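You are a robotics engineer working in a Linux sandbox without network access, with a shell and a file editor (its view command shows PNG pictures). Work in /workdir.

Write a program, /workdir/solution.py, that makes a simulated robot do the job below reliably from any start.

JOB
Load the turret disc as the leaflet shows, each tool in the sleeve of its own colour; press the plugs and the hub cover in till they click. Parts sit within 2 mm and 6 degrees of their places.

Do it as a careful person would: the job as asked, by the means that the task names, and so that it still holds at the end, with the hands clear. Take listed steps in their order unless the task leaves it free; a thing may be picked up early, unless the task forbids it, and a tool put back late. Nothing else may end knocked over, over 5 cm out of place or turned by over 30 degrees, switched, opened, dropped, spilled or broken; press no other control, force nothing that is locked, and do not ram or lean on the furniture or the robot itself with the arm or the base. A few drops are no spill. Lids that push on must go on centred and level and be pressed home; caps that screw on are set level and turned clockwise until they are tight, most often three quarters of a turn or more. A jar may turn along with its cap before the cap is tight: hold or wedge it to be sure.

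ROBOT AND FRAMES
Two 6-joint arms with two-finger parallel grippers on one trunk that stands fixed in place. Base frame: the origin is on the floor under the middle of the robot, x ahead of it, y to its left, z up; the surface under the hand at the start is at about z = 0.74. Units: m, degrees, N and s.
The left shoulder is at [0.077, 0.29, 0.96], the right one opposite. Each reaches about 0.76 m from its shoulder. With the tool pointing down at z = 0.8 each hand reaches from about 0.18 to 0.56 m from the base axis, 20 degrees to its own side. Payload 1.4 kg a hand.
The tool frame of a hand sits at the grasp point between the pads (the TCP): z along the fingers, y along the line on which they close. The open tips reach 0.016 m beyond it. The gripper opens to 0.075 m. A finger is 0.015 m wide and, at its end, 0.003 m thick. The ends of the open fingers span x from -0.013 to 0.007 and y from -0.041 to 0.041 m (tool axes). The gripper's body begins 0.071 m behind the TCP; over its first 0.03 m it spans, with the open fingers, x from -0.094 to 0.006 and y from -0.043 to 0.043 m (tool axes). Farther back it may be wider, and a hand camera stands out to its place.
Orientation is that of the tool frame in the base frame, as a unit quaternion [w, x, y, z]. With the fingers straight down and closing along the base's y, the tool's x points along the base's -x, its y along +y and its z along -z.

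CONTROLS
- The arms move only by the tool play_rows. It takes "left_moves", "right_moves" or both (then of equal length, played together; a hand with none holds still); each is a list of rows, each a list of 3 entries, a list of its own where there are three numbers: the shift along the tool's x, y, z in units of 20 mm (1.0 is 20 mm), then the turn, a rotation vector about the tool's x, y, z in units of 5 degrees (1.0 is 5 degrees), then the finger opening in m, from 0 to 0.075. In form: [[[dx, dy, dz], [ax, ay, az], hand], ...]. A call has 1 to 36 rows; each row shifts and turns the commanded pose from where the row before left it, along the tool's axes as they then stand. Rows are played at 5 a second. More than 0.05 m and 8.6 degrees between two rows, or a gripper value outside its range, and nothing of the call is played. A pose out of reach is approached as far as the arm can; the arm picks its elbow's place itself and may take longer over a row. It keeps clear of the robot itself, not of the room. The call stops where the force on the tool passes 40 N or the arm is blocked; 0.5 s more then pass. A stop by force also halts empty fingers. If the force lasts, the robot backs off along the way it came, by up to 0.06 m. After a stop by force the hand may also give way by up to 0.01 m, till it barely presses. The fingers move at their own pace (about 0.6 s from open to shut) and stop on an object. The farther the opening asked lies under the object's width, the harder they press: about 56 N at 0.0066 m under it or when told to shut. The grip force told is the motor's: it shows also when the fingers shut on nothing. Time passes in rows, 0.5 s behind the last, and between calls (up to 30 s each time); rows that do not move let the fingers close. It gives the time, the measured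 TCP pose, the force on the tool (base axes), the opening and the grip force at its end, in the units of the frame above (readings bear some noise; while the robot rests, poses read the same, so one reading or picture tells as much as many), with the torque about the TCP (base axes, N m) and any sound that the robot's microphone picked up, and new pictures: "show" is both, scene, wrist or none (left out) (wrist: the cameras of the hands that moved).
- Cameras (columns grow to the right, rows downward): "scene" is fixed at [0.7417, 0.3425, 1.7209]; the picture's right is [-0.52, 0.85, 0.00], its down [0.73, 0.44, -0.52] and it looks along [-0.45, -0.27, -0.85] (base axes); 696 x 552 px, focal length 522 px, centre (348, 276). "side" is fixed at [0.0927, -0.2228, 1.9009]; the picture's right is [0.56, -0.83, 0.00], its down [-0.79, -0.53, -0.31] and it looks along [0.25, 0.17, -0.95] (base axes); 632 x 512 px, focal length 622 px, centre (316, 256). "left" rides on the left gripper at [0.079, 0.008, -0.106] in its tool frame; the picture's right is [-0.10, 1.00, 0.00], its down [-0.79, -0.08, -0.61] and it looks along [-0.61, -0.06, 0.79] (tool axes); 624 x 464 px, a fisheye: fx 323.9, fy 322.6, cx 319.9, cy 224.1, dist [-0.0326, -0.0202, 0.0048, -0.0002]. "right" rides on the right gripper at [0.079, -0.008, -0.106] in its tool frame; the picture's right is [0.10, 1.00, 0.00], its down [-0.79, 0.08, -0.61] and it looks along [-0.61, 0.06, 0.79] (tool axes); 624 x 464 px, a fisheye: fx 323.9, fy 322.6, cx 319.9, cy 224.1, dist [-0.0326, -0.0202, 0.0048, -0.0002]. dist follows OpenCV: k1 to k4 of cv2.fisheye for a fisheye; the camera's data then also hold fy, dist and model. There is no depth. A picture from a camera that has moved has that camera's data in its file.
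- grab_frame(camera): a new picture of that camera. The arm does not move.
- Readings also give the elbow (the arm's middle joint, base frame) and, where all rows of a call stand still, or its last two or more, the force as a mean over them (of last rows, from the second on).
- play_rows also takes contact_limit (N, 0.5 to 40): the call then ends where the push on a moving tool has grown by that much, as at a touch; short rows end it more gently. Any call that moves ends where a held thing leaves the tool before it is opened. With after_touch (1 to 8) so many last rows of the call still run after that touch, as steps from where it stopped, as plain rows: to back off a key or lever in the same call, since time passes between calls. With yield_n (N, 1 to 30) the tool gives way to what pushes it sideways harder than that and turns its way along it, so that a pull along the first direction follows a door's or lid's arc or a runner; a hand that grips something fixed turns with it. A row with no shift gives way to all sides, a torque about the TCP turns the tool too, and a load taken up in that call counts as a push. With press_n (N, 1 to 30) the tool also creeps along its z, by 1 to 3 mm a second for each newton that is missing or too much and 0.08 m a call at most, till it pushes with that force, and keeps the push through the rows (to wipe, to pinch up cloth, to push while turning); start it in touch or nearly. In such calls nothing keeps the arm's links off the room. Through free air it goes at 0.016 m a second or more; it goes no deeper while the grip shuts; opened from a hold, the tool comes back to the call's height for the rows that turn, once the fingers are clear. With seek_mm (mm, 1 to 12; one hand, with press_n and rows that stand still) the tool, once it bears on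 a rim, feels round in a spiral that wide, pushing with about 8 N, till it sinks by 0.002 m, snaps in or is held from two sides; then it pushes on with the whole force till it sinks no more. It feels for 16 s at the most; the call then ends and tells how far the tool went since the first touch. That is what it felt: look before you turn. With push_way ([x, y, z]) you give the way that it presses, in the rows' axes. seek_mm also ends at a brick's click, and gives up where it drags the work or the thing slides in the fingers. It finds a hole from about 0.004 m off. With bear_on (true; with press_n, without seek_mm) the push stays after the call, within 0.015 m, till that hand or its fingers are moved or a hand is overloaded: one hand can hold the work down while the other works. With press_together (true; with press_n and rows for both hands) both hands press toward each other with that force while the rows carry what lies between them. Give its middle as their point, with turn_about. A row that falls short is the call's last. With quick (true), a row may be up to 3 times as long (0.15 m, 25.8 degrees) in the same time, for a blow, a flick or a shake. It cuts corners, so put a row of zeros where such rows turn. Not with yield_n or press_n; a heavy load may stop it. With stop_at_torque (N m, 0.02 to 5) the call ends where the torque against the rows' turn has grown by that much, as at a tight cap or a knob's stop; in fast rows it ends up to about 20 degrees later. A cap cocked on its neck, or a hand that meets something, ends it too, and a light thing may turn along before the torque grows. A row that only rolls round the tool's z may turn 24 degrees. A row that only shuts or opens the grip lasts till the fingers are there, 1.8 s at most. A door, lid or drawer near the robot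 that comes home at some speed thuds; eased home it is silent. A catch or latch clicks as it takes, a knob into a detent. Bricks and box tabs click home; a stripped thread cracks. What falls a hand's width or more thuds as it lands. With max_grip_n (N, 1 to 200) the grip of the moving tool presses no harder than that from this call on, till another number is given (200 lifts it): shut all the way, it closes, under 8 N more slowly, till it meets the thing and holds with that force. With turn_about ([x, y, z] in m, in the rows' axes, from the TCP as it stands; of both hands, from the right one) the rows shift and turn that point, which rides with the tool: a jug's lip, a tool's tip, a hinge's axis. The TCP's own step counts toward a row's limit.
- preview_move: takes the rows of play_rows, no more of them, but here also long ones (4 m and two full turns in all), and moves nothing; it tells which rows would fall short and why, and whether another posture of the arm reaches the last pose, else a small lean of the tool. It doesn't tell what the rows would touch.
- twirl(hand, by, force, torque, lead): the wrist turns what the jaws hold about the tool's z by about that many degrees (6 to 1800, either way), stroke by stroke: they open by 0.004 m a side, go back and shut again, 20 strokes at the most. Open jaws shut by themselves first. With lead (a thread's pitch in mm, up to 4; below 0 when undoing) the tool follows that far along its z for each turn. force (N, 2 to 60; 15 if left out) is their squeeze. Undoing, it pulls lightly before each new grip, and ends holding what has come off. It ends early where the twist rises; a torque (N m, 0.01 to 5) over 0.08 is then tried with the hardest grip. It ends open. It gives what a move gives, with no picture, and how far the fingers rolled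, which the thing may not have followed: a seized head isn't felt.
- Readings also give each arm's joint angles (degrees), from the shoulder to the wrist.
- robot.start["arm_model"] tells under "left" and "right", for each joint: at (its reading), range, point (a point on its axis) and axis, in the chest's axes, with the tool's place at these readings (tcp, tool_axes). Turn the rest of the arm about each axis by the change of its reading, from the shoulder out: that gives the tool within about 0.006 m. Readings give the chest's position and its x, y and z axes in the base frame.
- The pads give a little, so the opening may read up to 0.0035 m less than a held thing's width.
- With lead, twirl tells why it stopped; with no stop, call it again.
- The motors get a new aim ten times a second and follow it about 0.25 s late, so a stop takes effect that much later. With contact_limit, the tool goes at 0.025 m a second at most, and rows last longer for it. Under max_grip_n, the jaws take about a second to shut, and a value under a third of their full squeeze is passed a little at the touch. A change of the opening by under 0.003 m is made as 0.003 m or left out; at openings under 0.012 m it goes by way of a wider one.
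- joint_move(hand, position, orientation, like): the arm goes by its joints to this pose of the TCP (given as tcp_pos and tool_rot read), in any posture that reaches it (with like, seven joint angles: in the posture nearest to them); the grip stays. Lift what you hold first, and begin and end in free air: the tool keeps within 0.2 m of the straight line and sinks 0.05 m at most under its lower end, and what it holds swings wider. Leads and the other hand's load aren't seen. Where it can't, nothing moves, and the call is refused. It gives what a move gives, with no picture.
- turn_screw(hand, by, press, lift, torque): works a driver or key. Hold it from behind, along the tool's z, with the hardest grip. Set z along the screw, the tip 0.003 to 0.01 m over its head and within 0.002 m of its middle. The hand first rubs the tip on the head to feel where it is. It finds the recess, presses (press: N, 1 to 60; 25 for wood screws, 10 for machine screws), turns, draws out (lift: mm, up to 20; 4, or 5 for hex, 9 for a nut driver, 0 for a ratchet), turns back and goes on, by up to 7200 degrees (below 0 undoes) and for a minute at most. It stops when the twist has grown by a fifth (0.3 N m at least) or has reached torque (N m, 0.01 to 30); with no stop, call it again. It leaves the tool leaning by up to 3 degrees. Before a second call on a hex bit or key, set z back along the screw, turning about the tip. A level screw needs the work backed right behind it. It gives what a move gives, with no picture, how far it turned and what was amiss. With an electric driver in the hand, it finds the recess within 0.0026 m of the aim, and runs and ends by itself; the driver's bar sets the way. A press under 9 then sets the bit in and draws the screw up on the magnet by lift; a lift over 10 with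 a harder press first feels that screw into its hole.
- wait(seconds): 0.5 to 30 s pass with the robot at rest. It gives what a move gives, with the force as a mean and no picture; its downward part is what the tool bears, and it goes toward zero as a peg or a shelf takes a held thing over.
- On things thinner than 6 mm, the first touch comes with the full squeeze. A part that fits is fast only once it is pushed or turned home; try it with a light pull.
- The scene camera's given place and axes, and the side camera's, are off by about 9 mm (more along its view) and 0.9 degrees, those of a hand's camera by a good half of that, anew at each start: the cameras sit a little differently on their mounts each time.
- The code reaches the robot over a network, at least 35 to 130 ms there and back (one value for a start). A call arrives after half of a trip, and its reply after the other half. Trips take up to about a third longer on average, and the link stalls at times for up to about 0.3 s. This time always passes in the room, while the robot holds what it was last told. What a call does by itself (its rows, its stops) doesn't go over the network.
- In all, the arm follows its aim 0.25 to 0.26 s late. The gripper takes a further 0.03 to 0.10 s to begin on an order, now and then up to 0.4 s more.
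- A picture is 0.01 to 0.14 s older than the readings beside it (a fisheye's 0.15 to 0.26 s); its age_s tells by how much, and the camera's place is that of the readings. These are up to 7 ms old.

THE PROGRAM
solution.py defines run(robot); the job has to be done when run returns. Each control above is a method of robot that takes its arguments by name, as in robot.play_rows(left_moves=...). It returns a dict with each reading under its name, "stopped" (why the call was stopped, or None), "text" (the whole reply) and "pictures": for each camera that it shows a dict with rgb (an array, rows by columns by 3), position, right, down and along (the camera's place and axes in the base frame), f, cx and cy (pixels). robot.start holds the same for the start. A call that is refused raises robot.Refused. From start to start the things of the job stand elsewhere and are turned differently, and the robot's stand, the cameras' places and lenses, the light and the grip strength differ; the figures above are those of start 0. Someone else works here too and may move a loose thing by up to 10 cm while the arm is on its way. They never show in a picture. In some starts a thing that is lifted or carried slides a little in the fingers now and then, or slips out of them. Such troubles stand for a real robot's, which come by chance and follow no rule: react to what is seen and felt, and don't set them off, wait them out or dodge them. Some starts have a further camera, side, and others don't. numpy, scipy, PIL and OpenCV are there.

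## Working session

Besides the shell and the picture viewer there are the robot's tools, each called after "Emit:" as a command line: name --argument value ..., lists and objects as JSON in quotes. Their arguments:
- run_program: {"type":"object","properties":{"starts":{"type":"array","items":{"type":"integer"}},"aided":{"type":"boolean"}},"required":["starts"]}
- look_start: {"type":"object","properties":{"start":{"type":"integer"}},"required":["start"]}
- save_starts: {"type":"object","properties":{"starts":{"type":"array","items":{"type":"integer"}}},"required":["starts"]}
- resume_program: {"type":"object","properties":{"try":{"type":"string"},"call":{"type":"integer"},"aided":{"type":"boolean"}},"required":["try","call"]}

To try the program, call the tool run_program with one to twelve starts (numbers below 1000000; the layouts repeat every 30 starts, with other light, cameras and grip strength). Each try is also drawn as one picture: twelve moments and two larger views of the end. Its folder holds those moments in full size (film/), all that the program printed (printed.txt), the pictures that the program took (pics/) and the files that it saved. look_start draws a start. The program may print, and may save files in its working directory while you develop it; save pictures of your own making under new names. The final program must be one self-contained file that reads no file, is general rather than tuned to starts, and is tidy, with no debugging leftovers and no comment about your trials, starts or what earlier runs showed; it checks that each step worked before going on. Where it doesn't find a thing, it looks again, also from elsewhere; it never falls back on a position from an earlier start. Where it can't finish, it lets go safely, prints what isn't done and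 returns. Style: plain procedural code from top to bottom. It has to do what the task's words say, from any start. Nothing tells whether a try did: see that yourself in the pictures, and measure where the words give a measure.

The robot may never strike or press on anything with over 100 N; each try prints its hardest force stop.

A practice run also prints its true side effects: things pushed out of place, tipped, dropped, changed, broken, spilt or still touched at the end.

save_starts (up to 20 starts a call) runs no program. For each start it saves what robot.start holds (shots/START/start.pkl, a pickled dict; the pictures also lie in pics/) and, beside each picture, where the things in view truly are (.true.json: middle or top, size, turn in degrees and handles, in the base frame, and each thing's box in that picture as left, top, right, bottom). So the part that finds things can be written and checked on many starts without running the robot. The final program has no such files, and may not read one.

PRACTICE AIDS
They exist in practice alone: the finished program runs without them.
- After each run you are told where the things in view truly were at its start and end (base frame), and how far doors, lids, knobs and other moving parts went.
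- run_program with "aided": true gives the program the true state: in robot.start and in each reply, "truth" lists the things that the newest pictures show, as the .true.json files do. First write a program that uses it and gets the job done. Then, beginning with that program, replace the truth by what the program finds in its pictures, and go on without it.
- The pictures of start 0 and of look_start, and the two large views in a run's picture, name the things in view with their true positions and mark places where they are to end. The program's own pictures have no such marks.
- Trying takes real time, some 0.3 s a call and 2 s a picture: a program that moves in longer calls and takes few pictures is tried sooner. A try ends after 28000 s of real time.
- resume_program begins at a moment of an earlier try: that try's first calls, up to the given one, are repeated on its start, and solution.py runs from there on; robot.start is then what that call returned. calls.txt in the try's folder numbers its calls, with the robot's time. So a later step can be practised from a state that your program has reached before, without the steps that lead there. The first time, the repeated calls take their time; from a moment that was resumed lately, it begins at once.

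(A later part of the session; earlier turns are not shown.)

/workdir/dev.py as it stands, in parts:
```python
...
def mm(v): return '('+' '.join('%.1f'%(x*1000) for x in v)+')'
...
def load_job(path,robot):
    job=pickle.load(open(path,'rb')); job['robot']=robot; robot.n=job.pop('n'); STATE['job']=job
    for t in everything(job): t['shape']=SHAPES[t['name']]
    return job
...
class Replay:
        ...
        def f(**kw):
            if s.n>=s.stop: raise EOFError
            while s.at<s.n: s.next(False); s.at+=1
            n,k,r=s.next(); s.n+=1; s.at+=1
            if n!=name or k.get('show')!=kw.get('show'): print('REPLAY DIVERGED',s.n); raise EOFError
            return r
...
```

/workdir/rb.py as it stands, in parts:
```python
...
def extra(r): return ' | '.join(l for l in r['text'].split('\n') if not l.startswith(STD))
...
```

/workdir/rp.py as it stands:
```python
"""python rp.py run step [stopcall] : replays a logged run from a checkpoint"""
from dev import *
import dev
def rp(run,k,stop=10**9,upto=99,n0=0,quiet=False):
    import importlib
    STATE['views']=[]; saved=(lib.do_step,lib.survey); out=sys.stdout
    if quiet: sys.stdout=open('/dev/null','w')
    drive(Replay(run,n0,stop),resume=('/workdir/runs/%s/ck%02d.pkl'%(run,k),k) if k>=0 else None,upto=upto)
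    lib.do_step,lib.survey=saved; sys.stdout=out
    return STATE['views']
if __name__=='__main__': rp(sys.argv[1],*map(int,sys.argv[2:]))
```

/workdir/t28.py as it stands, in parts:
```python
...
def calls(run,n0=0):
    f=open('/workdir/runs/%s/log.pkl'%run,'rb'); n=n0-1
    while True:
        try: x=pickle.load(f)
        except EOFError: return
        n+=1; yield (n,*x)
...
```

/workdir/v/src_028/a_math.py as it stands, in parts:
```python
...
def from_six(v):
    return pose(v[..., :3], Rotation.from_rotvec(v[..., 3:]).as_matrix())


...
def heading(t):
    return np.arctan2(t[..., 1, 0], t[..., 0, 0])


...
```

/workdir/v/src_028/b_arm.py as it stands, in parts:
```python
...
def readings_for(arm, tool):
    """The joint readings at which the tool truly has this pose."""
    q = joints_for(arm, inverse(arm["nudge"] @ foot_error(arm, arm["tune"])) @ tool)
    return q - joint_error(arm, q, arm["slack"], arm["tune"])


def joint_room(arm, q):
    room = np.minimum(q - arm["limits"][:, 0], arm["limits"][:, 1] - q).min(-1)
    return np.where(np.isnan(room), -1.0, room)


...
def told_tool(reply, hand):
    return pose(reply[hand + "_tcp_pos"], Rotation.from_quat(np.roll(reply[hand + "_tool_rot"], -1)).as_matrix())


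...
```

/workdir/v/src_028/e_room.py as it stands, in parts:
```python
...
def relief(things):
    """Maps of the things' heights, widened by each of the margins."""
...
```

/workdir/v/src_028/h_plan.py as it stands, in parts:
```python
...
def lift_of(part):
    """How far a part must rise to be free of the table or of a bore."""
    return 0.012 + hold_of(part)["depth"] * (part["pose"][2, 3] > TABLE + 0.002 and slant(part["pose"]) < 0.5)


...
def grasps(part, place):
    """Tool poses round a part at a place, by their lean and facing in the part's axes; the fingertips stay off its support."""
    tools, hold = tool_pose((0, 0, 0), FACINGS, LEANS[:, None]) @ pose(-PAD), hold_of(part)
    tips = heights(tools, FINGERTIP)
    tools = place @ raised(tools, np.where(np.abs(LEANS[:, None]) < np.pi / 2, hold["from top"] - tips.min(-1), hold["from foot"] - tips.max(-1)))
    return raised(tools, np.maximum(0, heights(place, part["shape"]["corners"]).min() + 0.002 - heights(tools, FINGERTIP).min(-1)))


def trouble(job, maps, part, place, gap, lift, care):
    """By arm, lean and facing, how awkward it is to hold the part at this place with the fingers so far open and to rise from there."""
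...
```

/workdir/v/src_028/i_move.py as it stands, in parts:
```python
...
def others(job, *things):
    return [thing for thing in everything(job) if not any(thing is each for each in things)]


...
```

Emit:
run_program --starts '[19,20,21,22,23,24,25,26]'

```text
start 19: the program ran to its end; ended at 1290 s after 741 calls; force stops 0; side effects: none; picture: runs/028_start19/film.png
truly, at the start (base frame, m): tool holder middle [0.673, 0.08, 0.775], turned -102.0 degrees; red reducing sleeve middle [0.555, -0.496, 0.758], turned -5.0 degrees; spotting drill middle [0.49, -0.608, 0.786], turned -90.0 degrees; tool holder middle [0.335, 0.224, 0.775], turned 1.0 degrees; blue reducing sleeve middle [0.368, -0.37, 0.758], turned -114.0 degrees; twist drill middle [0.49, -0.446, 0.798], turned -90.0 degrees; tool holder middle [0.322, -0.009, 0.775], turned 24.0 degrees; green reducing sleeve middle [0.261, -0.447, 0.758], turned -4.0 degrees; reamer middle [0.49, -0.554, 0.794], turned -90.0 degrees; tool holder middle [0.347, 0.096, 0.775], turned -162.0 degrees; white reducing sleeve middle [0.504, -0.694, 0.758], turned 59.0 degrees; countersink middle [0.489, -0.07, 0.782], turned -4.0 degrees; tool holder middle [0.254, 0.129, 0.775], turned -31.0 degrees; orange reducing sleeve middle [0.281, -0.33, 0.758], turned 11.0 degrees; bar stop middle [0.564, -0.219, 0.778], turned 6.0 degrees; blanking plug middle [0.25, -0.047, 0.753], turned 102.0 degrees
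truly, at the end (base frame, m): tool holder middle [0.43, -0.115, 0.799], turned 90.0 degrees; red reducing sleeve middle [0.345, -0.2, 0.826], turned 39.0 degrees; spotting drill middle [0.345, -0.2, 0.849], turned -45.0 degrees; tool holder middle [0.345, -0.2, 0.799], turned -180.0 degrees; blue reducing sleeve middle [0.37, -0.26, 0.826], turned -100.0 degrees; twist drill middle [0.37, -0.26, 0.86], turned -75.0 degrees; tool holder middle [0.515, -0.2, 0.799], turned -1.0 degrees; green reducing sleeve middle [0.49, -0.26, 0.826], turned 70.0 degrees; reamer middle [0.49, -0.26, 0.856], turned -61.0 degrees; tool holder middle [0.37, -0.26, 0.799], turned -135.0 degrees; white reducing sleeve middle [0.515, -0.2, 0.826], turned 102.0 degrees; countersink middle [0.515, -0.2, 0.848], turned -88.0 degrees; tool holder middle [0.49, -0.26, 0.799], turned -45.0 degrees; orange reducing sleeve middle [0.43, -0.115, 0.826], turned 79.0 degrees; bar stop middle [0.43, -0.115, 0.844], turned 35.0 degrees; blanking plug middle [0.49, -0.14, 0.802], turned 9.0 degrees

start 20: the program ran to its end; ended at 1012 s after 558 calls; force stops 0; side effects: none; picture: runs/028_start20/film.png
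truly, at the start (base frame, m): tool holder middle [0.353, 0.449, 0.775], turned 123.0 degrees; red reducing sleeve middle [0.559, -0.436, 0.758], turned 177.0 degrees; spotting drill middle [0.524, -0.313, 0.786], turned -87.0 degrees; tool holder middle [0.392, 0.258, 0.775], turned 153.0 degrees; blue reducing sleeve middle [0.414, -0.227, 0.758], turned 99.0 degrees; twist drill middle [0.516, -0.151, 0.798], turned -87.0 degrees; tool holder middle [0.664, 0.317, 0.775], turned 66.0 degrees; green reducing sleeve middle [0.592, -0.192, 0.758], turned -1.0 degrees; reamer middle [0.522, -0.259, 0.794], turned -87.0 degrees; tool holder middle [0.306, 0.369, 0.775], turned 171.0 degrees; white reducing sleeve middle [0.298, -0.224, 0.758], turned 163.0 degrees; countersink middle [0.363, -0.292, 0.782], turned -117.0 degrees; tool holder middle [0.642, 0.398, 0.775], turned -58.0 degrees; orange reducing sleeve middle [0.603, -0.34, 0.758], turned 15.0 degrees; bar stop middle [0.607, 0.178, 0.778], turned -50.0 degrees; blanking plug middle [0.317, 0.272, 0.753], turned 135.0 degrees
truly, at the end (base frame, m): tool holder middle [0.565, 0.05, 0.799], turned 0.0 degrees; red reducing sleeve middle [0.395, 0.05, 0.826], turned -122.0 degrees; spotting drill middle [0.395, 0.05, 0.849], turned -30.0 degrees; tool holder middle [0.42, -0.01, 0.799], turned -134.0 degrees; blue reducing sleeve middle [0.42, -0.01, 0.826], turned 133.0 degrees; twist drill middle [0.42, -0.01, 0.86], turned -75.0 degrees; tool holder middle [0.48, 0.135, 0.799], turned 90.0 degrees; green reducing sleeve middle [0.54, -0.01, 0.826], turned 30.0 degrees; reamer middle [0.54, -0.01, 0.856], turned -60.0 degrees; tool holder middle [0.54, -0.01, 0.799], turned -45.0 degrees; white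 reducing sleeve middle [0.565, 0.05, 0.826], turned -166.0 degrees; countersink middle [0.565, 0.05, 0.848], turned -58.0 degrees; tool holder middle [0.395, 0.05, 0.799], turned 180.0 degrees; orange reducing sleeve middle [0.48, 0.135, 0.826], turned 88.0 degrees; bar stop middle [0.48, 0.135, 0.844], turned -51.0 degrees; blanking plug middle [0.42, 0.11, 0.802], turned 44.0 degrees

start 21: the program ran to its end; ended at 285 s after 123 calls; force stops 0; side effects: none; picture: runs/028_start21/film.png
truly, at the start (base frame, m): tool holder middle [0.624, 0.161, 0.775], turned 91.0 degrees; red reducing sleeve middle [0.375, -0.479, 0.758], turned -49.0 degrees; spotting drill middle [0.54, -0.458, 0.786], turned -90.0 degrees; tool holder middle [0.532, 0.438, 0.775], turned 30.0 degrees; blue reducing sleeve middle [0.334, -0.193, 0.758], turned -123.0 degrees; twist drill middle [0.54, -0.296, 0.798], turned -90.0 degrees; tool holder middle [0.686, 0.36, 0.775], turned -87.0 degrees; green reducing sleeve middle [0.612, -0.317, 0.758], turned -38.0 degrees; reamer middle [0.54, -0.404, 0.794], turned -90.0 degrees; tool holder middle [0.36, 0.052, 0.775], turned 82.0 degrees; white reducing sleeve middle [0.631, -0.413, 0.758], turned 169.0 degrees; countersink middle [0.406, -0.385, 0.782], turned -6.0 degrees; tool holder middle [0.455, 0.42, 0.775], turned -6.0 degrees; orange reducing sleeve middle [0.633, -0.248, 0.758], turned 151.0 degrees; bar stop middle [0.566, -0.161, 0.778], turned -127.0 degrees; blanking plug middle [0.304, 0.133, 0.753], turned -160.0 degrees
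truly, at the end (base frame, m): tool holder middle [0.624, 0.161, 0.775], turned 91.0 degrees; red reducing sleeve middle [0.375, -0.479, 0.758], turned -49.0 degrees; spotting drill middle [0.54, -0.458, 0.786], turned -90.0 degrees; tool holder middle [0.532, 0.438, 0.775], turned 30.0 degrees; blue reducing sleeve middle [0.334, -0.193, 0.758], turned -123.0 degrees; twist drill middle [0.54, -0.296, 0.798], turned -90.0 degrees; tool holder middle [0.686, 0.36, 0.775], turned -87.0 degrees; green reducing sleeve middle [0.612, -0.317, 0.758], turned -38.0 degrees; reamer middle [0.54, -0.404, 0.794], turned -90.0 degrees; tool holder middle [0.36, 0.052, 0.775], turned 82.0 degrees; white reducing sleeve middle [0.631, -0.413, 0.758], turned 169.0 degrees; countersink middle [0.406, -0.385, 0.782], turned -6.0 degrees; tool holder middle [0.455, 0.42, 0.775], turned -6.0 degrees; orange reducing sleeve middle [0.633, -0.248, 0.758], turned 151.0 degrees; bar stop middle [0.566, -0.161, 0.778], turned -127.0 degrees; blanking plug middle [0.48, -0.135, 0.802], turned 156.0 degrees

start 22: the program ran to its end; ended at 923 s after 422 calls; force stops 0; side effects: none; picture: runs/028_start22/film.png
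truly, at the start (base frame, m): tool holder middle [0.293, 0.286, 0.775], turned 80.0 degrees; red reducing sleeve middle [0.445, -0.254, 0.758], turned -30.0 degrees; spotting drill middle [0.55, -0.345, 0.786], turned -89.0 degrees; tool holder middle [0.463, 0.557, 0.775], turned 23.0 degrees; blue reducing sleeve middle [0.574, -0.008, 0.758], turned 81.0 degrees; twist drill middle [0.547, -0.183, 0.798], turned -89.0 degrees; tool holder middle [0.359, 0.301, 0.775], turned 91.0 degrees; green reducing sleeve middle [0.437, -0.16, 0.758], turned 141.0 degrees; reamer middle [0.549, -0.291, 0.794], turned -89.0 degrees; tool holder middle [0.269, 0.387, 0.775], turned 173.0 degrees; white reducing sleeve middle [0.372, -0.281, 0.758], turned -167.0 degrees; countersink middle [0.237, 0.14, 0.782], turned 139.0 degrees; tool holder middle [0.609, 0.471, 0.775], turned 94.0 degrees; orange reducing sleeve middle [0.313, -0.306, 0.758], turned -104.0 degrees; bar stop middle [0.271, -0.035, 0.778], turned -110.0 degrees; blanking plug middle [0.318, 0.216, 0.753], turned -145.0 degrees
truly, at the end (base frame, m): tool holder middle [0.43, 0.185, 0.799], turned 91.0 degrees; red reducing sleeve middle [0.445, -0.254, 0.758], turned -30.0 degrees; spotting drill middle [0.55, -0.345, 0.786], turned -89.0 degrees; tool holder middle [0.515, 0.1, 0.799], turned 1.0 degrees; blue reducing sleeve middle [0.574, -0.008, 0.758], turned 81.0 degrees; twist drill middle [0.547, -0.183, 0.798], turned -89.0 degrees; tool holder middle [0.49, 0.04, 0.799], turned -45.0 degrees; green reducing sleeve middle [0.437, -0.16, 0.758], turned 141.0 degrees; reamer middle [0.549, -0.291, 0.794], turned -89.0 degrees; tool holder middle [0.37, 0.04, 0.799], turned -135.0 degrees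; white reducing sleeve middle [0.35, -0.041, 0.755], turned -104.0 degrees; countersink middle [0.237, 0.14, 0.782], turned 139.0 degrees; tool holder middle [0.345, 0.1, 0.799], turned -180.0 degrees; orange reducing sleeve middle [0.313, -0.306, 0.758], turned -104.0 degrees; bar stop middle [0.271, -0.035, 0.778], turned -110.0 degrees; blanking plug middle [0.37, 0.16, 0.802], turned -131.0 degrees

start 23: the program ran to its end; ended at 926 s after 501 calls; force stops 0; side effects: none; picture: runs/028_start23/film.png
truly, at the start (base frame, m): tool holder middle [0.421, 0.484, 0.775], turned -172.0 degrees; red reducing sleeve middle [0.306, -0.15, 0.758], turned -161.0 degrees; spotting drill middle [0.49, -0.408, 0.786], turned -90.0 degrees; tool holder middle [0.33, 0.247, 0.775], turned 74.0 degrees; blue reducing sleeve middle [0.544, -0.456, 0.758], turned 68.0 degrees; twist drill middle [0.49, -0.246, 0.798], turned -90.0 degrees; tool holder middle [0.249, 0.237, 0.775], turned 135.0 degrees; green reducing sleeve middle [0.429, -0.14, 0.758], turned 109.0 degrees; reamer middle [0.49, -0.354, 0.794], turned -90.0 degrees; tool holder middle [0.563, 0.489, 0.775], turned -142.0 degrees; white reducing sleeve middle [0.298, -0.347, 0.758], turned 103.0 degrees; countersink middle [0.321, -0.421, 0.782], turned 130.0 degrees; tool holder middle [0.311, 0.38, 0.775], turned 93.0 degrees; orange reducing sleeve middle [0.538, -0.284, 0.758], turned -138.0 degrees; bar stop middle [0.535, -0.078, 0.778], turned -161.0 degrees; blanking plug middle [0.292, -0.065, 0.753], turned 77.0 degrees
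truly, at the end (base frame, m): tool holder middle [0.37, -0.06, 0.799], turned -134.0 degrees; red reducing sleeve middle [0.345, 0.0, 0.826], turned -147.0 degrees; spotting drill middle [0.345, 0.0, 0.849], turned -30.0 degrees; tool holder middle [0.49, -0.06, 0.799], turned -45.0 degrees; blue reducing sleeve middle [0.37, -0.06, 0.826], turned 112.0 degrees; twist drill middle [0.37, -0.06, 0.86], turned -60.0 degrees; tool holder middle [0.43, 0.085, 0.799], turned 90.0 degrees; green reducing sleeve middle [0.49, -0.06, 0.826], turned 47.0 degrees; reamer middle [0.49, -0.06, 0.856], turned -45.0 degrees; tool holder middle [0.345, 0.0, 0.799], turned -180.0 degrees; white reducing sleeve middle [0.515, 0.0, 0.826], turned -168.0 degrees; countersink middle [0.514, 0.0, 0.848], turned -156.0 degrees; tool holder middle [0.515, 0.0, 0.799], turned 1.0 degrees; orange reducing sleeve middle [0.43, 0.085, 0.826], turned -78.0 degrees; bar stop middle [0.43, 0.085, 0.844], turned -71.0 degrees; blanking plug middle [0.43, -0.085, 0.802], turned -13.0 degrees

start 24: the program ran to its end; ended at 291 s after 124 calls; force stops 0; side effects: none; picture: runs/028_start24/film.png
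truly, at the start (base frame, m): tool holder middle [0.334, 0.367, 0.775], turned 96.0 degrees; red reducing sleeve middle [0.595, -0.252, 0.758], turned 106.0 degrees; spotting drill middle [0.545, -0.347, 0.786], turned -95.0 degrees; tool holder middle [0.405, 0.296, 0.775], turned 120.0 degrees; blue reducing sleeve middle [0.415, -0.287, 0.758], turned 41.0 degrees; twist drill middle [0.558, -0.186, 0.798], turned -95.0 degrees; tool holder middle [0.546, 0.316, 0.781], turned 180.0 degrees; green reducing sleeve middle [0.619, 0.152, 0.758], turned 120.0 degrees; reamer middle [0.55, -0.293, 0.794], turned -95.0 degrees; tool holder middle [0.331, 0.49, 0.775], turned -118.0 degrees; white reducing sleeve middle [0.4, -0.214, 0.758], turned 149.0 degrees; countersink middle [0.361, -0.127, 0.782], turned 143.0 degrees; tool holder middle [0.531, 0.593, 0.775], turned -167.0 degrees; orange reducing sleeve middle [0.339, -0.195, 0.758], turned 82.0 degrees; bar stop middle [0.642, -0.014, 0.778], turned -139.0 degrees; blanking plug middle [0.724, 0.413, 0.753], turned -16.0 degrees
truly, at the end (base frame, m): tool holder middle [0.334, 0.367, 0.775], turned 96.0 degrees; red reducing sleeve middle [0.595, -0.252, 0.758], turned 106.0 degrees; spotting drill middle [0.545, -0.347, 0.786], turned -95.0 degrees; tool holder middle [0.405, 0.296, 0.775], turned 120.0 degrees; blue reducing sleeve middle [0.415, -0.287, 0.758], turned 41.0 degrees; twist drill middle [0.558, -0.186, 0.798], turned -95.0 degrees; tool holder middle [0.546, 0.316, 0.781], turned 180.0 degrees; green reducing sleeve middle [0.619, 0.152, 0.758], turned 120.0 degrees; reamer middle [0.55, -0.293, 0.794], turned -95.0 degrees; tool holder middle [0.331, 0.49, 0.775], turned -118.0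 degrees; white reducing sleeve middle [0.4, -0.214, 0.758], turned 149.0 degrees; countersink middle [0.361, -0.127, 0.782], turned 143.0 degrees; tool holder middle [0.531, 0.593, 0.775], turned -167.0 degrees; orange reducing sleeve middle [0.339, -0.195, 0.758], turned 82.0 degrees; bar stop middle [0.642, -0.014, 0.778], turned -139.0 degrees; blanking plug middle [0.724, 0.413, 0.753], turned -16.0 degrees

start 25: the program ran to its end; ended at 1200 s after 645 calls; force stops 0; side effects: none; picture: runs/028_start25/film.png
truly, at the start (base frame, m): tool holder middle [0.571, 0.152, 0.775], turned -15.0 degrees; red reducing sleeve middle [0.451, -0.53, 0.758], turned 42.0 degrees; spotting drill middle [0.497, -0.465, 0.786], turned -90.0 degrees; tool holder middle [0.623, 0.249, 0.775], turned 40.0 degrees; blue reducing sleeve middle [0.541, -0.168, 0.758], turned 53.0 degrees; twist drill middle [0.496, -0.303, 0.798], turned -90.0 degrees; tool holder middle [0.332, 0.215, 0.775], turned -58.0 degrees; green reducing sleeve middle [0.558, -0.434, 0.758], turned -179.0 degrees; reamer middle [0.497, -0.411, 0.794], turned -90.0 degrees; tool holder middle [0.311, 0.37, 0.775], turned -68.0 degrees; white reducing sleeve middle [0.351, -0.468, 0.758], turned -123.0 degrees; countersink middle [0.281, -0.377, 0.782], turned 38.0 degrees; tool holder middle [0.423, 0.422, 0.775], turned 52.0 degrees; orange reducing sleeve middle [0.259, -0.271, 0.758], turned 78.0 degrees; bar stop middle [0.35, -0.294, 0.778], turned -106.0 degrees; blanking plug middle [0.281, -0.006, 0.753], turned -174.0 degrees
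truly, at the end (base frame, m): tool holder middle [0.37, -0.11, 0.799], turned -135.0 degrees; red reducing sleeve middle [0.345, -0.05, 0.826], turned 119.0 degrees; spotting drill middle [0.345, -0.05, 0.849], turned -30.0 degrees; tool holder middle [0.43, 0.035, 0.799], turned 90.0 degrees; blue reducing sleeve middle [0.37, -0.11, 0.826], turned 111.0 degrees; twist drill middle [0.37, -0.11, 0.86], turned -60.0 degrees; tool holder middle [0.345, -0.05, 0.799], turned -179.0 degrees; green reducing sleeve middle [0.49, -0.11, 0.826], turned -135.0 degrees; reamer middle [0.49, -0.11, 0.856], turned -45.0 degrees; tool holder middle [0.49, -0.11, 0.799], turned -45.0 degrees; white reducing sleeve middle [0.515, -0.05, 0.826], turned -79.0 degrees; countersink middle [0.515, -0.05, 0.848], turned 77.0 degrees; tool holder middle [0.515, -0.05, 0.799], turned 0.0 degrees; orange reducing sleeve middle [0.43, 0.035, 0.826], turned 60.0 degrees; bar stop middle [0.43, 0.035, 0.844], turned -63.0 degrees; blanking plug middle [0.43, -0.135, 0.802], turned 81.0 degrees

start 26: the program ran to its end; ended at 867 s after 395 calls; force stops 1, the hardest at 40 N; side effects: none; picture: runs/028_start26/film.png
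truly, at the start (base frame, m): tool holder middle [0.413, 0.528, 0.775], turned 11.0 degrees; red reducing sleeve middle [0.619, -0.185, 0.758], turned -1.0 degrees; spotting drill middle [0.54, -0.358, 0.786], turned -90.0 degrees; tool holder middle [0.354, 0.199, 0.775], turned 13.0 degrees; blue reducing sleeve middle [0.451, -0.442, 0.758], turned 14.0 degrees; twist drill middle [0.54, -0.196, 0.798], turned -90.0 degrees; tool holder middle [0.546, 0.266, 0.781], turned -180.0 degrees; green reducing sleeve middle [0.517, -0.095, 0.758], turned 166.0 degrees; reamer middle [0.54, -0.304, 0.794], turned -90.0 degrees; tool holder middle [0.736, 0.445, 0.775], turned -142.0 degrees; white reducing sleeve middle [0.606, -0.41, 0.758], turned -39.0 degrees; countersink middle [0.311, -0.005, 0.782], turned 60.0 degrees; tool holder middle [0.325, 0.352, 0.775], turned 72.0 degrees; orange reducing sleeve middle [0.53, -0.412, 0.758], turned 132.0 degrees; bar stop middle [0.643, -0.25, 0.778], turned -132.0 degrees; blanking plug middle [0.641, 0.307, 0.753], turned 142.0 degrees
truly, at the end (base frame, m): tool holder middle [0.395, 0.05, 0.799], turned -180.0 degrees; red reducing sleeve middle [0.619, -0.185, 0.758], turned -1.0 degrees; spotting drill middle [0.54, -0.358, 0.786], turned -90.0 degrees; tool holder middle [0.565, 0.05, 0.799], turned 1.0 degrees; blue reducing sleeve middle [0.451, -0.442, 0.758], turned 14.0 degrees; twist drill middle [0.54, -0.196, 0.798], turned -90.0 degrees; tool holder middle [0.42, -0.01, 0.799], turned -134.0 degrees; green reducing sleeve middle [0.517, -0.095, 0.758], turned 166.0 degrees; reamer middle [0.54, -0.304, 0.794], turned -90.0 degrees; tool holder middle [0.48, 0.135, 0.799], turned 90.0 degrees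; white reducing sleeve middle [0.576, -0.061, 0.755], turned -57.0 degrees; countersink middle [0.311, -0.005, 0.782], turned 60.0 degrees; tool holder middle [0.54, -0.01, 0.799], turned -45.0 degrees; orange reducing sleeve middle [0.53, -0.412, 0.758], turned 132.0 degrees; bar stop middle [0.643, -0.25, 0.778], turned -132.0 degrees; blanking plug middle [0.48, -0.035, 0.802], turned 111.0 degrees
```

```bash
cd /workdir; for s in 19 20 21 22 23 24 25 26; do echo "== $s"; grep -E 'LOST|NONE|not allowed|REFUSED|Not done|END|Traceback|missing|found|SLID|BLOCKED|left the|loaded|Error' runs/028_start$s/out.txt | cut -c1-190 | head -24; done
```

```text
== 19
  22 missing []
 284 LOST holder
 290   found holder (300.8 94.6 762.0) tilt 90 rating 1.20 share 0.71
 290   missing []
 369   grip (2.8 0.1 1.1) [0.3 -2.7 0.0] 0.28 SLID 0.91
 376 LOST holder
 383   found holder (252.0 -251.7 740.1) tilt 0 rating 1.23 share 0.76
 383   missing []
 483   grip (0.7 0.3 9.9) [-0.1 0.3 0.0] 0.24 SLID 1.00
 490     ! stopped in row 5 (right hand): the held thing left the tool; the commanded pose is now the measured one stopped in row 5 (right hand): the held thing left the tool; the commanded 
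 492 LOST orange sleeve
 499   found orange sleeve (429.4 -119.6 808.1) tilt 0 rating 1.67 share 0.80
 499   missing []
The turret disc is loaded.
 741 END sim 1290 real 1239 cpu 102
== 20
  22 missing []
  26 LOST white sleeve
  33   found white sleeve (300.1 -226.9 740.1) tilt 0 rating 1.44 share 0.78
  33   missing []
 154   grip (1.6 -0.6 5.0) [0.4 -1.6 0.1] 0.35 SLID 0.81
 197   grip (3.0 -0.1 5.1) [-0.1 -0.6 -0.6] 0.30 SLID 0.89
The turret disc is loaded.
 558 END sim 1012 real 967 cpu 73
== 21
  22 missing []
 109 PLAN plug 7 NONE
 109 LOST plug
 116   found plug (619.9 -9.1 740.0) tilt 0 rating 1.40 share 0.82
 116   missing []
 116 PLAN plug 7 NONE
 116 LOST plug
 122   found plug (620.1 -9.5 740.0) tilt 0 rating 1.40 share 0.81
 122   missing []
 122 PLAN plug 7 NONE
Not done: plug, holder, holder, holder, holder, holder, white sleeve, green sleeve, blue sleeve, orange sleeve, red sleeve, white tool, orange tool, green tool, red tool, blue tool
 123 END sim 285 real 323 cpu 41
== 22
  22 missing []
 156     ! stopped in row 6 (left hand): the held thing left the tool; the commanded pose is now the measured one stopped in row 6 (left hand): the held thing left the tool; the commanded po
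 158 LOST holder
 163   found holder (363.0 294.0 740.0) tilt 0 rating 1.41 share 0.81
 163   missing []
 240   grip (3.0 -0.2 7.4) [0.2 2.2 0.2] 0.40 SLID 0.94
 307     ! stopped in row 5 (left hand): the held thing left the tool; the commanded pose is now the measured one stopped in row 5 (left hand): the held thing left the tool; the commanded po
 309 LOST white sleeve
 316   missing ['white sleeve']
 337   missing ['white sleeve']
 337 PLAN white sleeve 4 NONE
 343   missing ['white sleeve']
 364   found white sleeve (159.2 -314.0 759.6) tilt 93 rating 0.70 share 0.60
 364   missing []
 368 LOST white sleeve
 373   missing ['white sleeve']
 394   missing ['white sleeve']
 394 PLAN white sleeve 4 NONE
 400   missing ['white sleeve']
 421   missing ['white sleeve']
 421 PLAN white sleeve 4 NONE
Not done: white sleeve, green sleeve, blue sleeve, orange sleeve, red sleeve, white tool, orange tool, green tool, red tool, blue tool
 422 END sim 923 real 870 cpu 126
== 23
  22 missing []
The turret disc is loaded.
 501 END sim 926 real 886 cpu 64
== 24
  22 missing []
  26 LOST white sleeve
  33   found white sleeve (400.6 -202.0 740.0) tilt 0 rating 1.55 share 0.81
  33   missing []
 112 PLAN plug 7 NONE
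 112 LOST plug
 118   found plug (700.1 436.3 740.0) tilt 0 rating 1.67 share 0.85
 118   missing []
 118 PLAN plug 7 NONE
 118 LOST plug
 123   found plug (700.2 436.4 740.0) tilt 0 rating 1.65 share 0.84
 123   missing []
 123 PLAN plug 7 NONE
Not done: plug, holder, holder, holder, holder, holder, white sleeve, green sleeve, blue sleeve, orange sleeve, red sleeve, white tool, orange tool, green tool, red tool, blue tool
 124 END sim 291 real 344 cpu 48
== 25
  22 missing []
 134     ! stopped in row 6 (right hand): the held thing left the tool; the commanded pose is now the measured one stopped in row 6 (right hand): the held thing left the tool; the commanded 
 136 LOST holder
 142   found holder (335.7 163.6 761.9) tilt 90 rating 1.27 share 0.67
 142   missing []
The turret disc is loaded.
 645 END sim 1200 real 1182 cpu 125
== 26
  22 missing []
 119 LOST holder
 124   found holder (324.7 506.6 762.0) tilt 90 rating 1.39 share 0.75
 124   missing []
 208     ! stopped in row 7 (left hand): the held thing left the tool; the commanded pose is now the measured one stopped in row 7 (left hand): the held thing left the tool; the commanded po
 210 LOST holder
 216   found holder (542.7 262.4 777.8) tilt 18 rating 1.05 share 0.67
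 216   missing []
 319   grip (2.5 0.2 5.4) [0.1 -0.1 0.1] 0.43 SLID 1.01
 364     ! stopped in row 13 (right hand): the held thing left the tool; the commanded pose is now the measured one heard: thud | stops so far: 1, the hardest at 40 N | stopped in row 13 (ri
 366 LOST white sleeve
 372   found white sleeve (559.7 -78.5 740.0) tilt 0 rating 0.87 share 0.63
 372   missing []
 376 LOST white sleeve
 382   found white sleeve (539.9 -67.9 756.2) tilt 92 rating 1.26 share 0.66
 382   missing []
 382 PLAN white sleeve 4 NONE
 382 LOST white sleeve
 388   found white sleeve (543.1 -63.9 752.1) tilt 82 rating 1.19 share 0.59
 388   missing []
 388 PLAN white sleeve 4 NONE
 388 LOST white sleeve
 394   found white sleeve (539.2 -68.9 757.2) tilt 93 rating 1.23 share 0.66
 394   missing []
```

```bash
cd /workdir && export OMP_NUM_THREADS=1 OPENBLAS_NUM_THREADS=1; cat > t47.py <<'E'
from dev import *
class R: pass
def ck(run,k): return load_job('runs/%s/ck%02d.pkl'%(run,k),R())
if __name__=='__main__':
  for run in ('028_start21','028_start24'):
    job=ck(run,3); print([(f['name'],mm(f['pose'][:3,3]),round(heading(f['pose'])/DEG)) for f in job['fixtures']],[a['base'] for a in job['arms']])
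    part=[p for p in job['parts'] if p['name']=='plug' and not p['done']][0]; print(mm(part['pose'][:3,3]))
    maps=relief(others(job,part)); empty=relief([])
    for nm,m in (('all',maps),('empty',empty)):
        c=trouble(job,m,part,part['pose'],GAPS[1],lift_of(part),0.3); print(nm,c.min((1,2)),[round(LEANS[x.min(1).argmin()]/DEG) for x in c])
    tools=grasps(part,part['pose'])
    for a in job['arms']:
        q=readings_for(a,tools); r=joint_room(a,q); 
        print(a['hand'],'dist',np.linalg.norm((part['pose'][:3,3]-a['base'])[:2]),[(round(LEANS[i]/DEG),round(r[i].max()/DEG)) for i in range(len(LEANS)) if r[i].max()>-0.2 and abs(LEANS[i])<1.6])
E
python t47.py
```

```text
[('table', '(476.4 -47.1 740.0)', 0), ('platform', '(0.0 0.0 740.0)', 0), ('pointer', '(476.4 -47.1 740.0)', 0), ('tool rack', '(508.7 -344.8 740.1)', 1), ('holder rack', '(504.9 242.8 740.1)', 0), ('leaflet', '(709.7 -6.4 740.1)', -10)] [array([0.06, 0.3 , 0.96]), array([ 0.06, -0.3 ,  0.96])]
(620.1 -8.6 740.0)
all [inf inf] [-172, -172]
empty [2.095 1.776] [38, 38]
left dist 0.6394735796492216 [(-40, -10), (-34, -9), (38, 13), (44, 29), (50, 40), (56, 49), (62, 55), (68, 50), (74, 47), (80, 35), (86, 32)]
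right dist 0.6313869775280802 [(-64, -6), (-58, -2), (-40, -10), (-34, -9), (38, 19), (44, 34), (50, 44), (56, 52), (62, 58), (68, 55), (74, 47), (80, 35), (86, 32)]
[('table', '(467.9 114.6 740.0)', 2), ('platform', '(0.0 0.0 740.0)', 0), ('pointer', '(467.9 114.6 740.0)', 2), ('tool rack', '(524.2 -218.2 740.2)', -2), ('holder rack', '(488.3 406.1 739.9)', 2), ('leaflet', '(690.5 140.2 740.2)', 6)] [array([0.06, 0.3 , 0.96]), array([ 0.06, -0.3 ,  0.96])]
(700.0 436.4 740.0)
all [inf inf] [-172, -172]
empty [2.42  inf] [44, -172]
left dist 0.6544478024614865 [(-46, -10), (38, -11), (44, 19), (50, 32), (56, 42), (62, 49), (68, 50), (74, 45), (80, 37), (86, 33)]
right dist 0.9756351596752237 []
```

View /workdir/runs/028_start21/film.png

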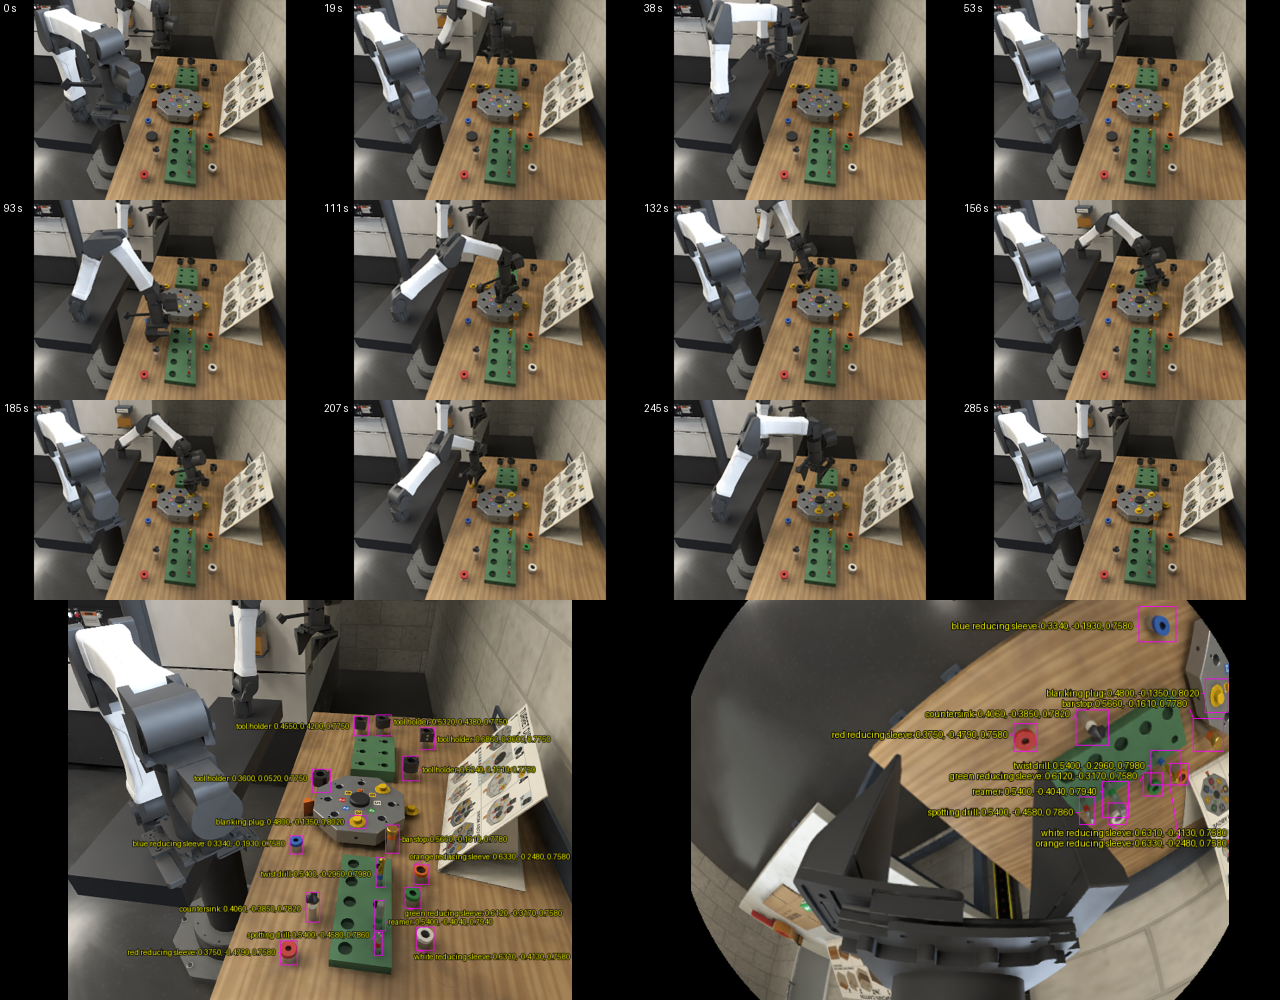

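```bash
cd /workdir && awk -v a=346 -v b=378 '$1+0>=a&&$1+0<=b' runs/028_start26/out.txt | cut -c1-220; echo; awk -v a=296 -v b=310 '$1+0>=a&&$1+0<=b' runs/028_start22/out.txt | cut -c1-220; cat pv.py; cat t28.py | head -20
```

```text
 346   dip (0.4 0.5 3.6) (0.9 0.6 -5.6)
 347   slide (1.7 0.3 10.4)
 349   slide (1.0 1.2 0.2)
 352   observe (0.7 -0.9 0.8) [0.1 -0.0 -0.1] 0.73 821
 352   seated? (0.2 -0.3 0.3) [0.1 -0.3 -0.1] 0.70 0.80
 352 STEP 9 white sleeve 4 sim 728 real 753 cpu 95
 354 PLAN white sleeve 4 right c5.7 lean38 j456 -82,-3,-7>-58,-3,-8 gap8 at (610.6 -414.0 740.1)
 354 travel right 2 0 1 6
 356   observe (-1.5 -0.2 -1.8) [-0.0 -0.4 0.1] 0.74 159
 356   confirm white sleeve (-0.0 -0.0 -0.0) 0.68 0.78 seen 1.70
 357   observe (-0.6 0.4 0.5) [0.0 0.0 0.1] 0.67 225
 357   confirm white sleeve (0.5 -0.2 -0.1) 0.64 0.69 seen 1.83
 359   down (-0.1 -0.1 1.7)
 361   shut (-0.4 -0.8 -0.8) width 30.8
 362 travel right 8 0 1 6
 364     ! stopped in row 13 (right hand): the held thing left the tool; the commanded pose is now the measured one heard: thud | stops so far: 1, the hardest at 40 N | stopped in row 13 (right hand): the held thing left
 366 LOST white sleeve
 366 travel right 1 0 1 6
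 367   observe (0.6 -0.2 -0.8) [0.0 -0.1 0.0] 0.72 629
 367 travel right 1 0 1 6
 368   observe (0.3 -0.8 -1.3) [0.1 -0.0 0.2] 0.70 1121
 368 travel right 1 0 1 6
 369 travel left 1 0 1 6
 370   observe (-1.8 -1.3 -0.6) [-0.0 -0.4 0.1] 0.71 653
 370 travel left 1 0 1 6
 371   observe (-0.3 -0.9 -1.8) [0.0 -0.3 0.1] 0.71 1081
 371 travel left 1 0 1 6
 372   observe (-1.6 -0.4 -0.7) [0.1 -0.4 0.1] 0.72 1266
 372   found white sleeve (559.7 -78.5 740.0) tilt 0 rating 0.87 share 0.63
 372   missing []
 372 travel left 1 0 1 6
 375 PLAN white sleeve 4 right c15.8 lean38 j456 -39,35,65>-58,-3,-8 gap4 at (559.7 -78.5 740.0)
 375 travel right 1 0 1 6
 376   observe (-0.7 0.2 -1.2) [0.2 -0.1 0.1] 0.66 684
 376   confirm white sleeve (2.5 -2.8 -0.0) -0.09 0.31 seen 1.58
 376 LOST white sleeve
 376 travel right 1 0 1 6
 377   observe (-0.5 -0.7 -1.0) [0.0 -0.2 0.1] 0.74 1034
 377 travel right 1 0 1 6
 378   observe (0.3 -1.4 -1.4) [0.1 0.0 0.1] 0.70 1130
 378 travel right 1 0 1 6

 297 PLAN white sleeve 4 left c0.8 lean14 j456 -51,0,-2>-33,0,-2 gap8 at (338.2 -80.3 740.0)
 297 travel left 1 0 1 6
 298   observe (-1.9 -0.6 -2.2) [0.1 -0.6 0.0] 0.71 651
 298   confirm white sleeve (-0.1 -0.6 -0.0) 0.53 0.75 seen 1.73
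 299   observe (-1.4 0.1 1.0) [-0.1 -0.0 -0.2] 0.62 361
 299   confirm white sleeve (-0.6 -0.3 -0.0) 0.43 0.69 seen 1.79
 303   down (0.7 -1.8 4.4)
 305   shut (-0.8 0.5 -2.2) width 30.8
 306 travel left 8 0 1 6
 307     ! stopped in row 5 (left hand): the held thing left the tool; the commanded pose is now the measured one stopped in row 5 (left hand): the held thing left the tool; the commanded pose is now the measured one
 309 LOST white sleeve
 309 travel left 2 0 1 6
"""python pv.py run n... : the pictures of these calls"""
from t28 import *
def pics(run,ns,n0=0):
    out=[]
    for n,nm,kw,r in calls(run,n0):
        if n in ns:
            for c,p in r['pictures'].items(): out.append(label(np.clip(cv2.imdecode(p['png'],cv2.IMREAD_COLOR)[::-1,::-1]*1.3,0,255).astype(np.uint8),'%s %d %s'%(run,n,c)))
        if n>=max(ns): break
    return out
if __name__=='__main__':
    ims=[]
    for a in sys.argv[1:]: run,ns=a.split(':'); ims+=pics(run,list(map(int,ns.split(','))))
    grid(ims,2)
from rp import *
def calls(run,n0=0):
    f=open('/workdir/runs/%s/log.pkl'%run,'rb'); n=n0-1
    while True:
        try: x=pickle.load(f)
        except EOFError: return
        n+=1; yield (n,*x)
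if __name__=='__main__':
  for n,nm,kw,r in calls('024_start8'):
    if 37<=n<=44: print(n,r['right_force'],r['right_tcp_pos'],[(t['name'],t['centre'],t['foot_top_z']) for t in r.get('truth',{}).get('things',[]) if 'cover' in t['name']] if isinstance(r.get('truth'),dict) else [(t['name'],t['centre'],t['foot_top_z']) for t in r.get('truth') or [] if 'cover' in t['name']], len(r.get('truth') or []))
    if n>44: break
  V=rp('024_start8',3,168,quiet=True)
  grid([overlay(v,[t for t in v['things'] if t['name'] in ('plug','platform')]+v['hand'],1,None,gain=1.5) for v in V[-2:]],2)
```

```bash
cd /workdir && export OMP_NUM_THREADS=1 OPENBLAS_NUM_THREADS=1 && cat > t48.py <<'E'
from t28 import *
run=sys.argv[1]; lo,hi=int(sys.argv[2]),int(sys.argv[3]); h=sys.argv[4]
for n,nm,kw,r in calls(run):
    if n>hi: break
    if n>=lo:
        print(n,nm,len(kw.get(h+'_moves',[])),r.get(h+'_tcp_pos'),r.get(h+'_force'),r.get(h+'_joint angles'),r.get(h+'_width'),r.get('time'),'|',extra(r)[:400])
        if len(sys.argv)>5 and n==int(sys.argv[5]):
            T=prev
            for row in kw[h+'_moves']:
                T=T@from_six(np.r_[np.array(row[0])*0.02,np.array(row[1])*5*DEG]); print('    ',mm(T[:3,3]),'lean %.0f'%(np.arccos(-T[2,2])/DEG))
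    if h+'_tcp_pos' in r: prev=told_tool(r,h)
E
python t48.py 028_start26 361 366 right 364; grep -n "stops so far" runs/028_start26/out.txt | head; tail -5 runs/028_start26/printed.txt; ls runs/028_start26/film
```

```text
361 play_rows 1 [0.6034, -0.4076, 0.7805] [-0.1, 0.0, 0.8] [-10.7, 51.2, 0.0, 82.7, 9.0, 93.5, 7.5] 0.0308 741.4 | stops so far: 1, the hardest at 40 N
362 play_rows 3 [0.6003, -0.4071, 0.7815] [2.5, 0.2, -3.1] [-10.7, 51.0, 0.0, 82.4, 10.5, 93.5, 7.5] 0.0308 742.7 | stops so far: 1, the hardest at 40 N
363 play_rows 8 [0.5994, -0.4056, 0.9089] [2.1, -0.8, -1.8] [-10.6, 42.5, 0.0, 66.4, 36.6, 93.5, 7.2] 0.0308 745.0 | stops so far: 1, the hardest at 40 N
364 play_rows 16 [0.5763, 0.0119, 0.9242] [0.6, 1.3, -0.2] [31.5, 55.9, 0.0, 40.5, 45.5, 93.4, 8.2] 0.0 748.4 | heard: thud | stops so far: 1, the hardest at 40 N | stopped in row 13 (right hand): the held thing left the tool; the commanded pose is now the measured one
     (604.3 -391.2 909.1) lean 35
     (612.8 -362.0 909.4) lean 35
     (621.0 -325.0 909.7) lean 35
     (626.4 -287.4 910.1) lean 35
     (629.1 -249.5 910.4) lean 35
     (629.1 -211.5 910.7) lean 35
     (626.4 -173.6 910.9) lean 36
     (621.1 -136.0 911.2) lean 36
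     (613.1 -98.9 911.4) lean 36
     (602.6 -62.4 911.6) lean 36
     (589.6 -26.7 911.8) lean 36
     (574.1 8.0 911.9) lean 36
     (560.1 34.9 912.0) lean 37
     (552.5 48.1 912.1) lean 37
     (552.5 48.1 912.1) lean 37
     (552.5 48.1 912.1) lean 37
365 joint_move 0 [0.5765, 0.0118, 0.9241] [-8.4, -5.7, -2.3] [31.4, 56.0, 0.0, 40.3, 45.5, 93.3, 8.1] 0.0 749.2 | stops so far: 1, the hardest at 40 N
366 play_rows 1 [0.5763, 0.0124, 0.9245] [1.0, 1.3, 0.5] [31.5, 56.0, 0.0, 40.4, 45.5, 93.3, 8.1] 0.0415 750.2 | stops so far: 1, the hardest at 40 N
204: 237     ! stopped in row 7 (left hand): the force on the tool passed its limit at 40 N (the readings are from after the stop); the commanded pose is now the measured one stops so far: 1, the hardest at 40 N | stopped in row 7 (left hand): the force on the tool passed its limit at 40 N (the readings are from after the stop); the commanded pose is now the measured one
302: 364     ! stopped in row 13 (right hand): the held thing left the tool; the commanded pose is now the measured one heard: thud | stops so far: 1, the hardest at 40 N | stopped in row 13 (right hand): the held thing left the tool; the commanded pose is now the measured one
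00_0s.png
01_28s.png
02_93s.png
03_122s.png
04_156s.png
05_218s.png
06_275s.png
07_385s.png
08_478s.png
09_593s.png
10_818s.png
11_867s.png
```

```bash
cd /workdir && awk -v a=200 -v b=262 '$1+0>=a&&$1+0<=b' runs/028_start26/out.txt | cut -c1-200 | grep -v 'travel left 1 0 1\|travel right 1 0 1'
```

```text
 200   observe (-0.7 0.9 0.1) [-0.4 -0.0 0.0] 0.70 290
 200   confirm holder (-0.1 -0.1 -0.0) 0.54 0.77 seen 0.85
 202   down (1.2 -0.3 3.0)
 206   shut (0.2 -0.2 -0.5) width 43.9
 207 travel left 6 0 1 6
 208     ! stopped in row 7 (left hand): the held thing left the tool; the commanded pose is now the measured one stopped in row 7 (left hand): the held thing left the tool; the commanded pose is now 
 210 LOST holder
 211   observe (-0.7 -1.1 1.3) [0.1 -0.1 -0.0] 0.72 304
 212   observe (-0.4 -0.6 -0.8) [-0.2 -0.1 -0.0] 0.74 568
 213   observe (-0.5 1.1 -0.1) [-0.1 0.0 0.2] 0.71 477
 214   observe (-0.4 -0.0 -0.1) [-0.0 0.1 -0.1] 0.77 815
 216   observe (-0.5 -1.0 -0.4) [0.1 -0.2 0.1] 0.74 937
 216   confirm holder (-0.1 0.3 -0.0) 0.13 0.71 seen 0.82
 216   found holder (542.7 262.4 777.8) tilt 18 rating 1.05 share 0.67
 216   missing []
 219 PLAN holder 1 left c5.5 lean26 j456 -31,-6,10>-24,26,90 gap8 at (542.7 262.4 777.8)
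 220   observe (-0.0 0.3 -0.2) [0.0 -0.1 -0.1] 0.69 573
 220   confirm holder (-0.3 0.2 -0.1) 0.58 0.61 seen 0.94
 221   observe (0.0 0.3 -0.2) [-0.0 0.1 0.1] 0.65 535
 221   confirm holder (-0.1 -0.1 -0.2) 0.61 0.52 seen 0.92
 223   down (1.5 -0.6 5.1)
 226   shut (-0.7 -0.4 -1.0) width 43.9
 227 travel left 5 0 1 6
 229   observe (0.0 -1.5 -1.9) [0.4 0.3 -0.4] 0.73 516
 229   grip (-5.1 -0.2 4.9) [-0.3 -2.1 -0.1] 0.88 
 231   observe (0.7 1.9 0.6) [-0.1 0.2 0.0] 0.69 372
 231   grip (-5.3 -0.2 5.1) [-0.3 -2.3 -0.1] 0.87 
 235   dip (1.0 0.5 2.7) (1.2 0.9 -9.3)
 236   slide (1.6 0.6 13.6)
 237     ! stopped in row 7 (left hand): the force on the tool passed its limit at 40 N (the readings are from after the stop); the commanded pose is now the measured one stops so far: 1, the hardest 
 239   slide (1.4 1.8 -1.1)
 242   observe (0.5 0.4 0.4) [0.1 -0.3 0.3] 0.70 495
 242   seated? (-0.7 -0.3 -0.8) [-0.2 -1.1 0.4] 0.74 0.76
 242 STEP 7 holder 6 sim 517 real 554 cpu 77
 244 PLAN holder 6 left c14.7 lean56 j456 -74,26,20>-127,-6,-3 gap8 at (740.1 441.1 740.0) STAGED (350.0 -90.0)
 244 travel left 2 0 1 6
 246   observe (-0.5 0.3 0.2) [-0.0 0.1 -0.0] 0.79 37
 246   confirm holder (-0.1 -0.1 -0.0) 0.70 0.82 seen 0.24
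 247   observe (-1.2 -0.6 -1.5) [-0.1 -0.0 0.1] 0.61 72
 247   confirm holder (-0.2 -0.2 -0.0) 0.33 0.65 seen 0.84
 249   down (0.5 0.3 2.6)
 251   shut (0.3 0.9 -0.2) width 43.9
 252 travel left 8 0 1 6
 254   observe (-1.8 0.7 -3.7) [0.2 -0.5 0.3] 0.63 482
 254   grip (-1.4 -0.3 0.9) [-0.1 -0.5 0.1] 0.87 
 256   observe (-0.8 0.2 2.7) [-0.1 -0.2 -0.2] 0.53 152
 256   grip (-0.6 0.0 -0.2) [0.0 0.3 -0.0] 0.94 
 261   observe (1.5 1.2 0.4) [-0.2 -0.1 0.3] 0.48 271
 262   observe (-0.0 1.8 -0.5) [-0.1 -0.7 0.3] 0.49 275
 262   confirm holder (0.6 -2.1 0.0) 0.54 0.63 seen 0.25
```

```bash
cd /workdir && export OMP_NUM_THREADS=1 OPENBLAS_NUM_THREADS=1 && python pv.py 028_start22:310,311,312,313,314,316
```

```text
(no output)
```

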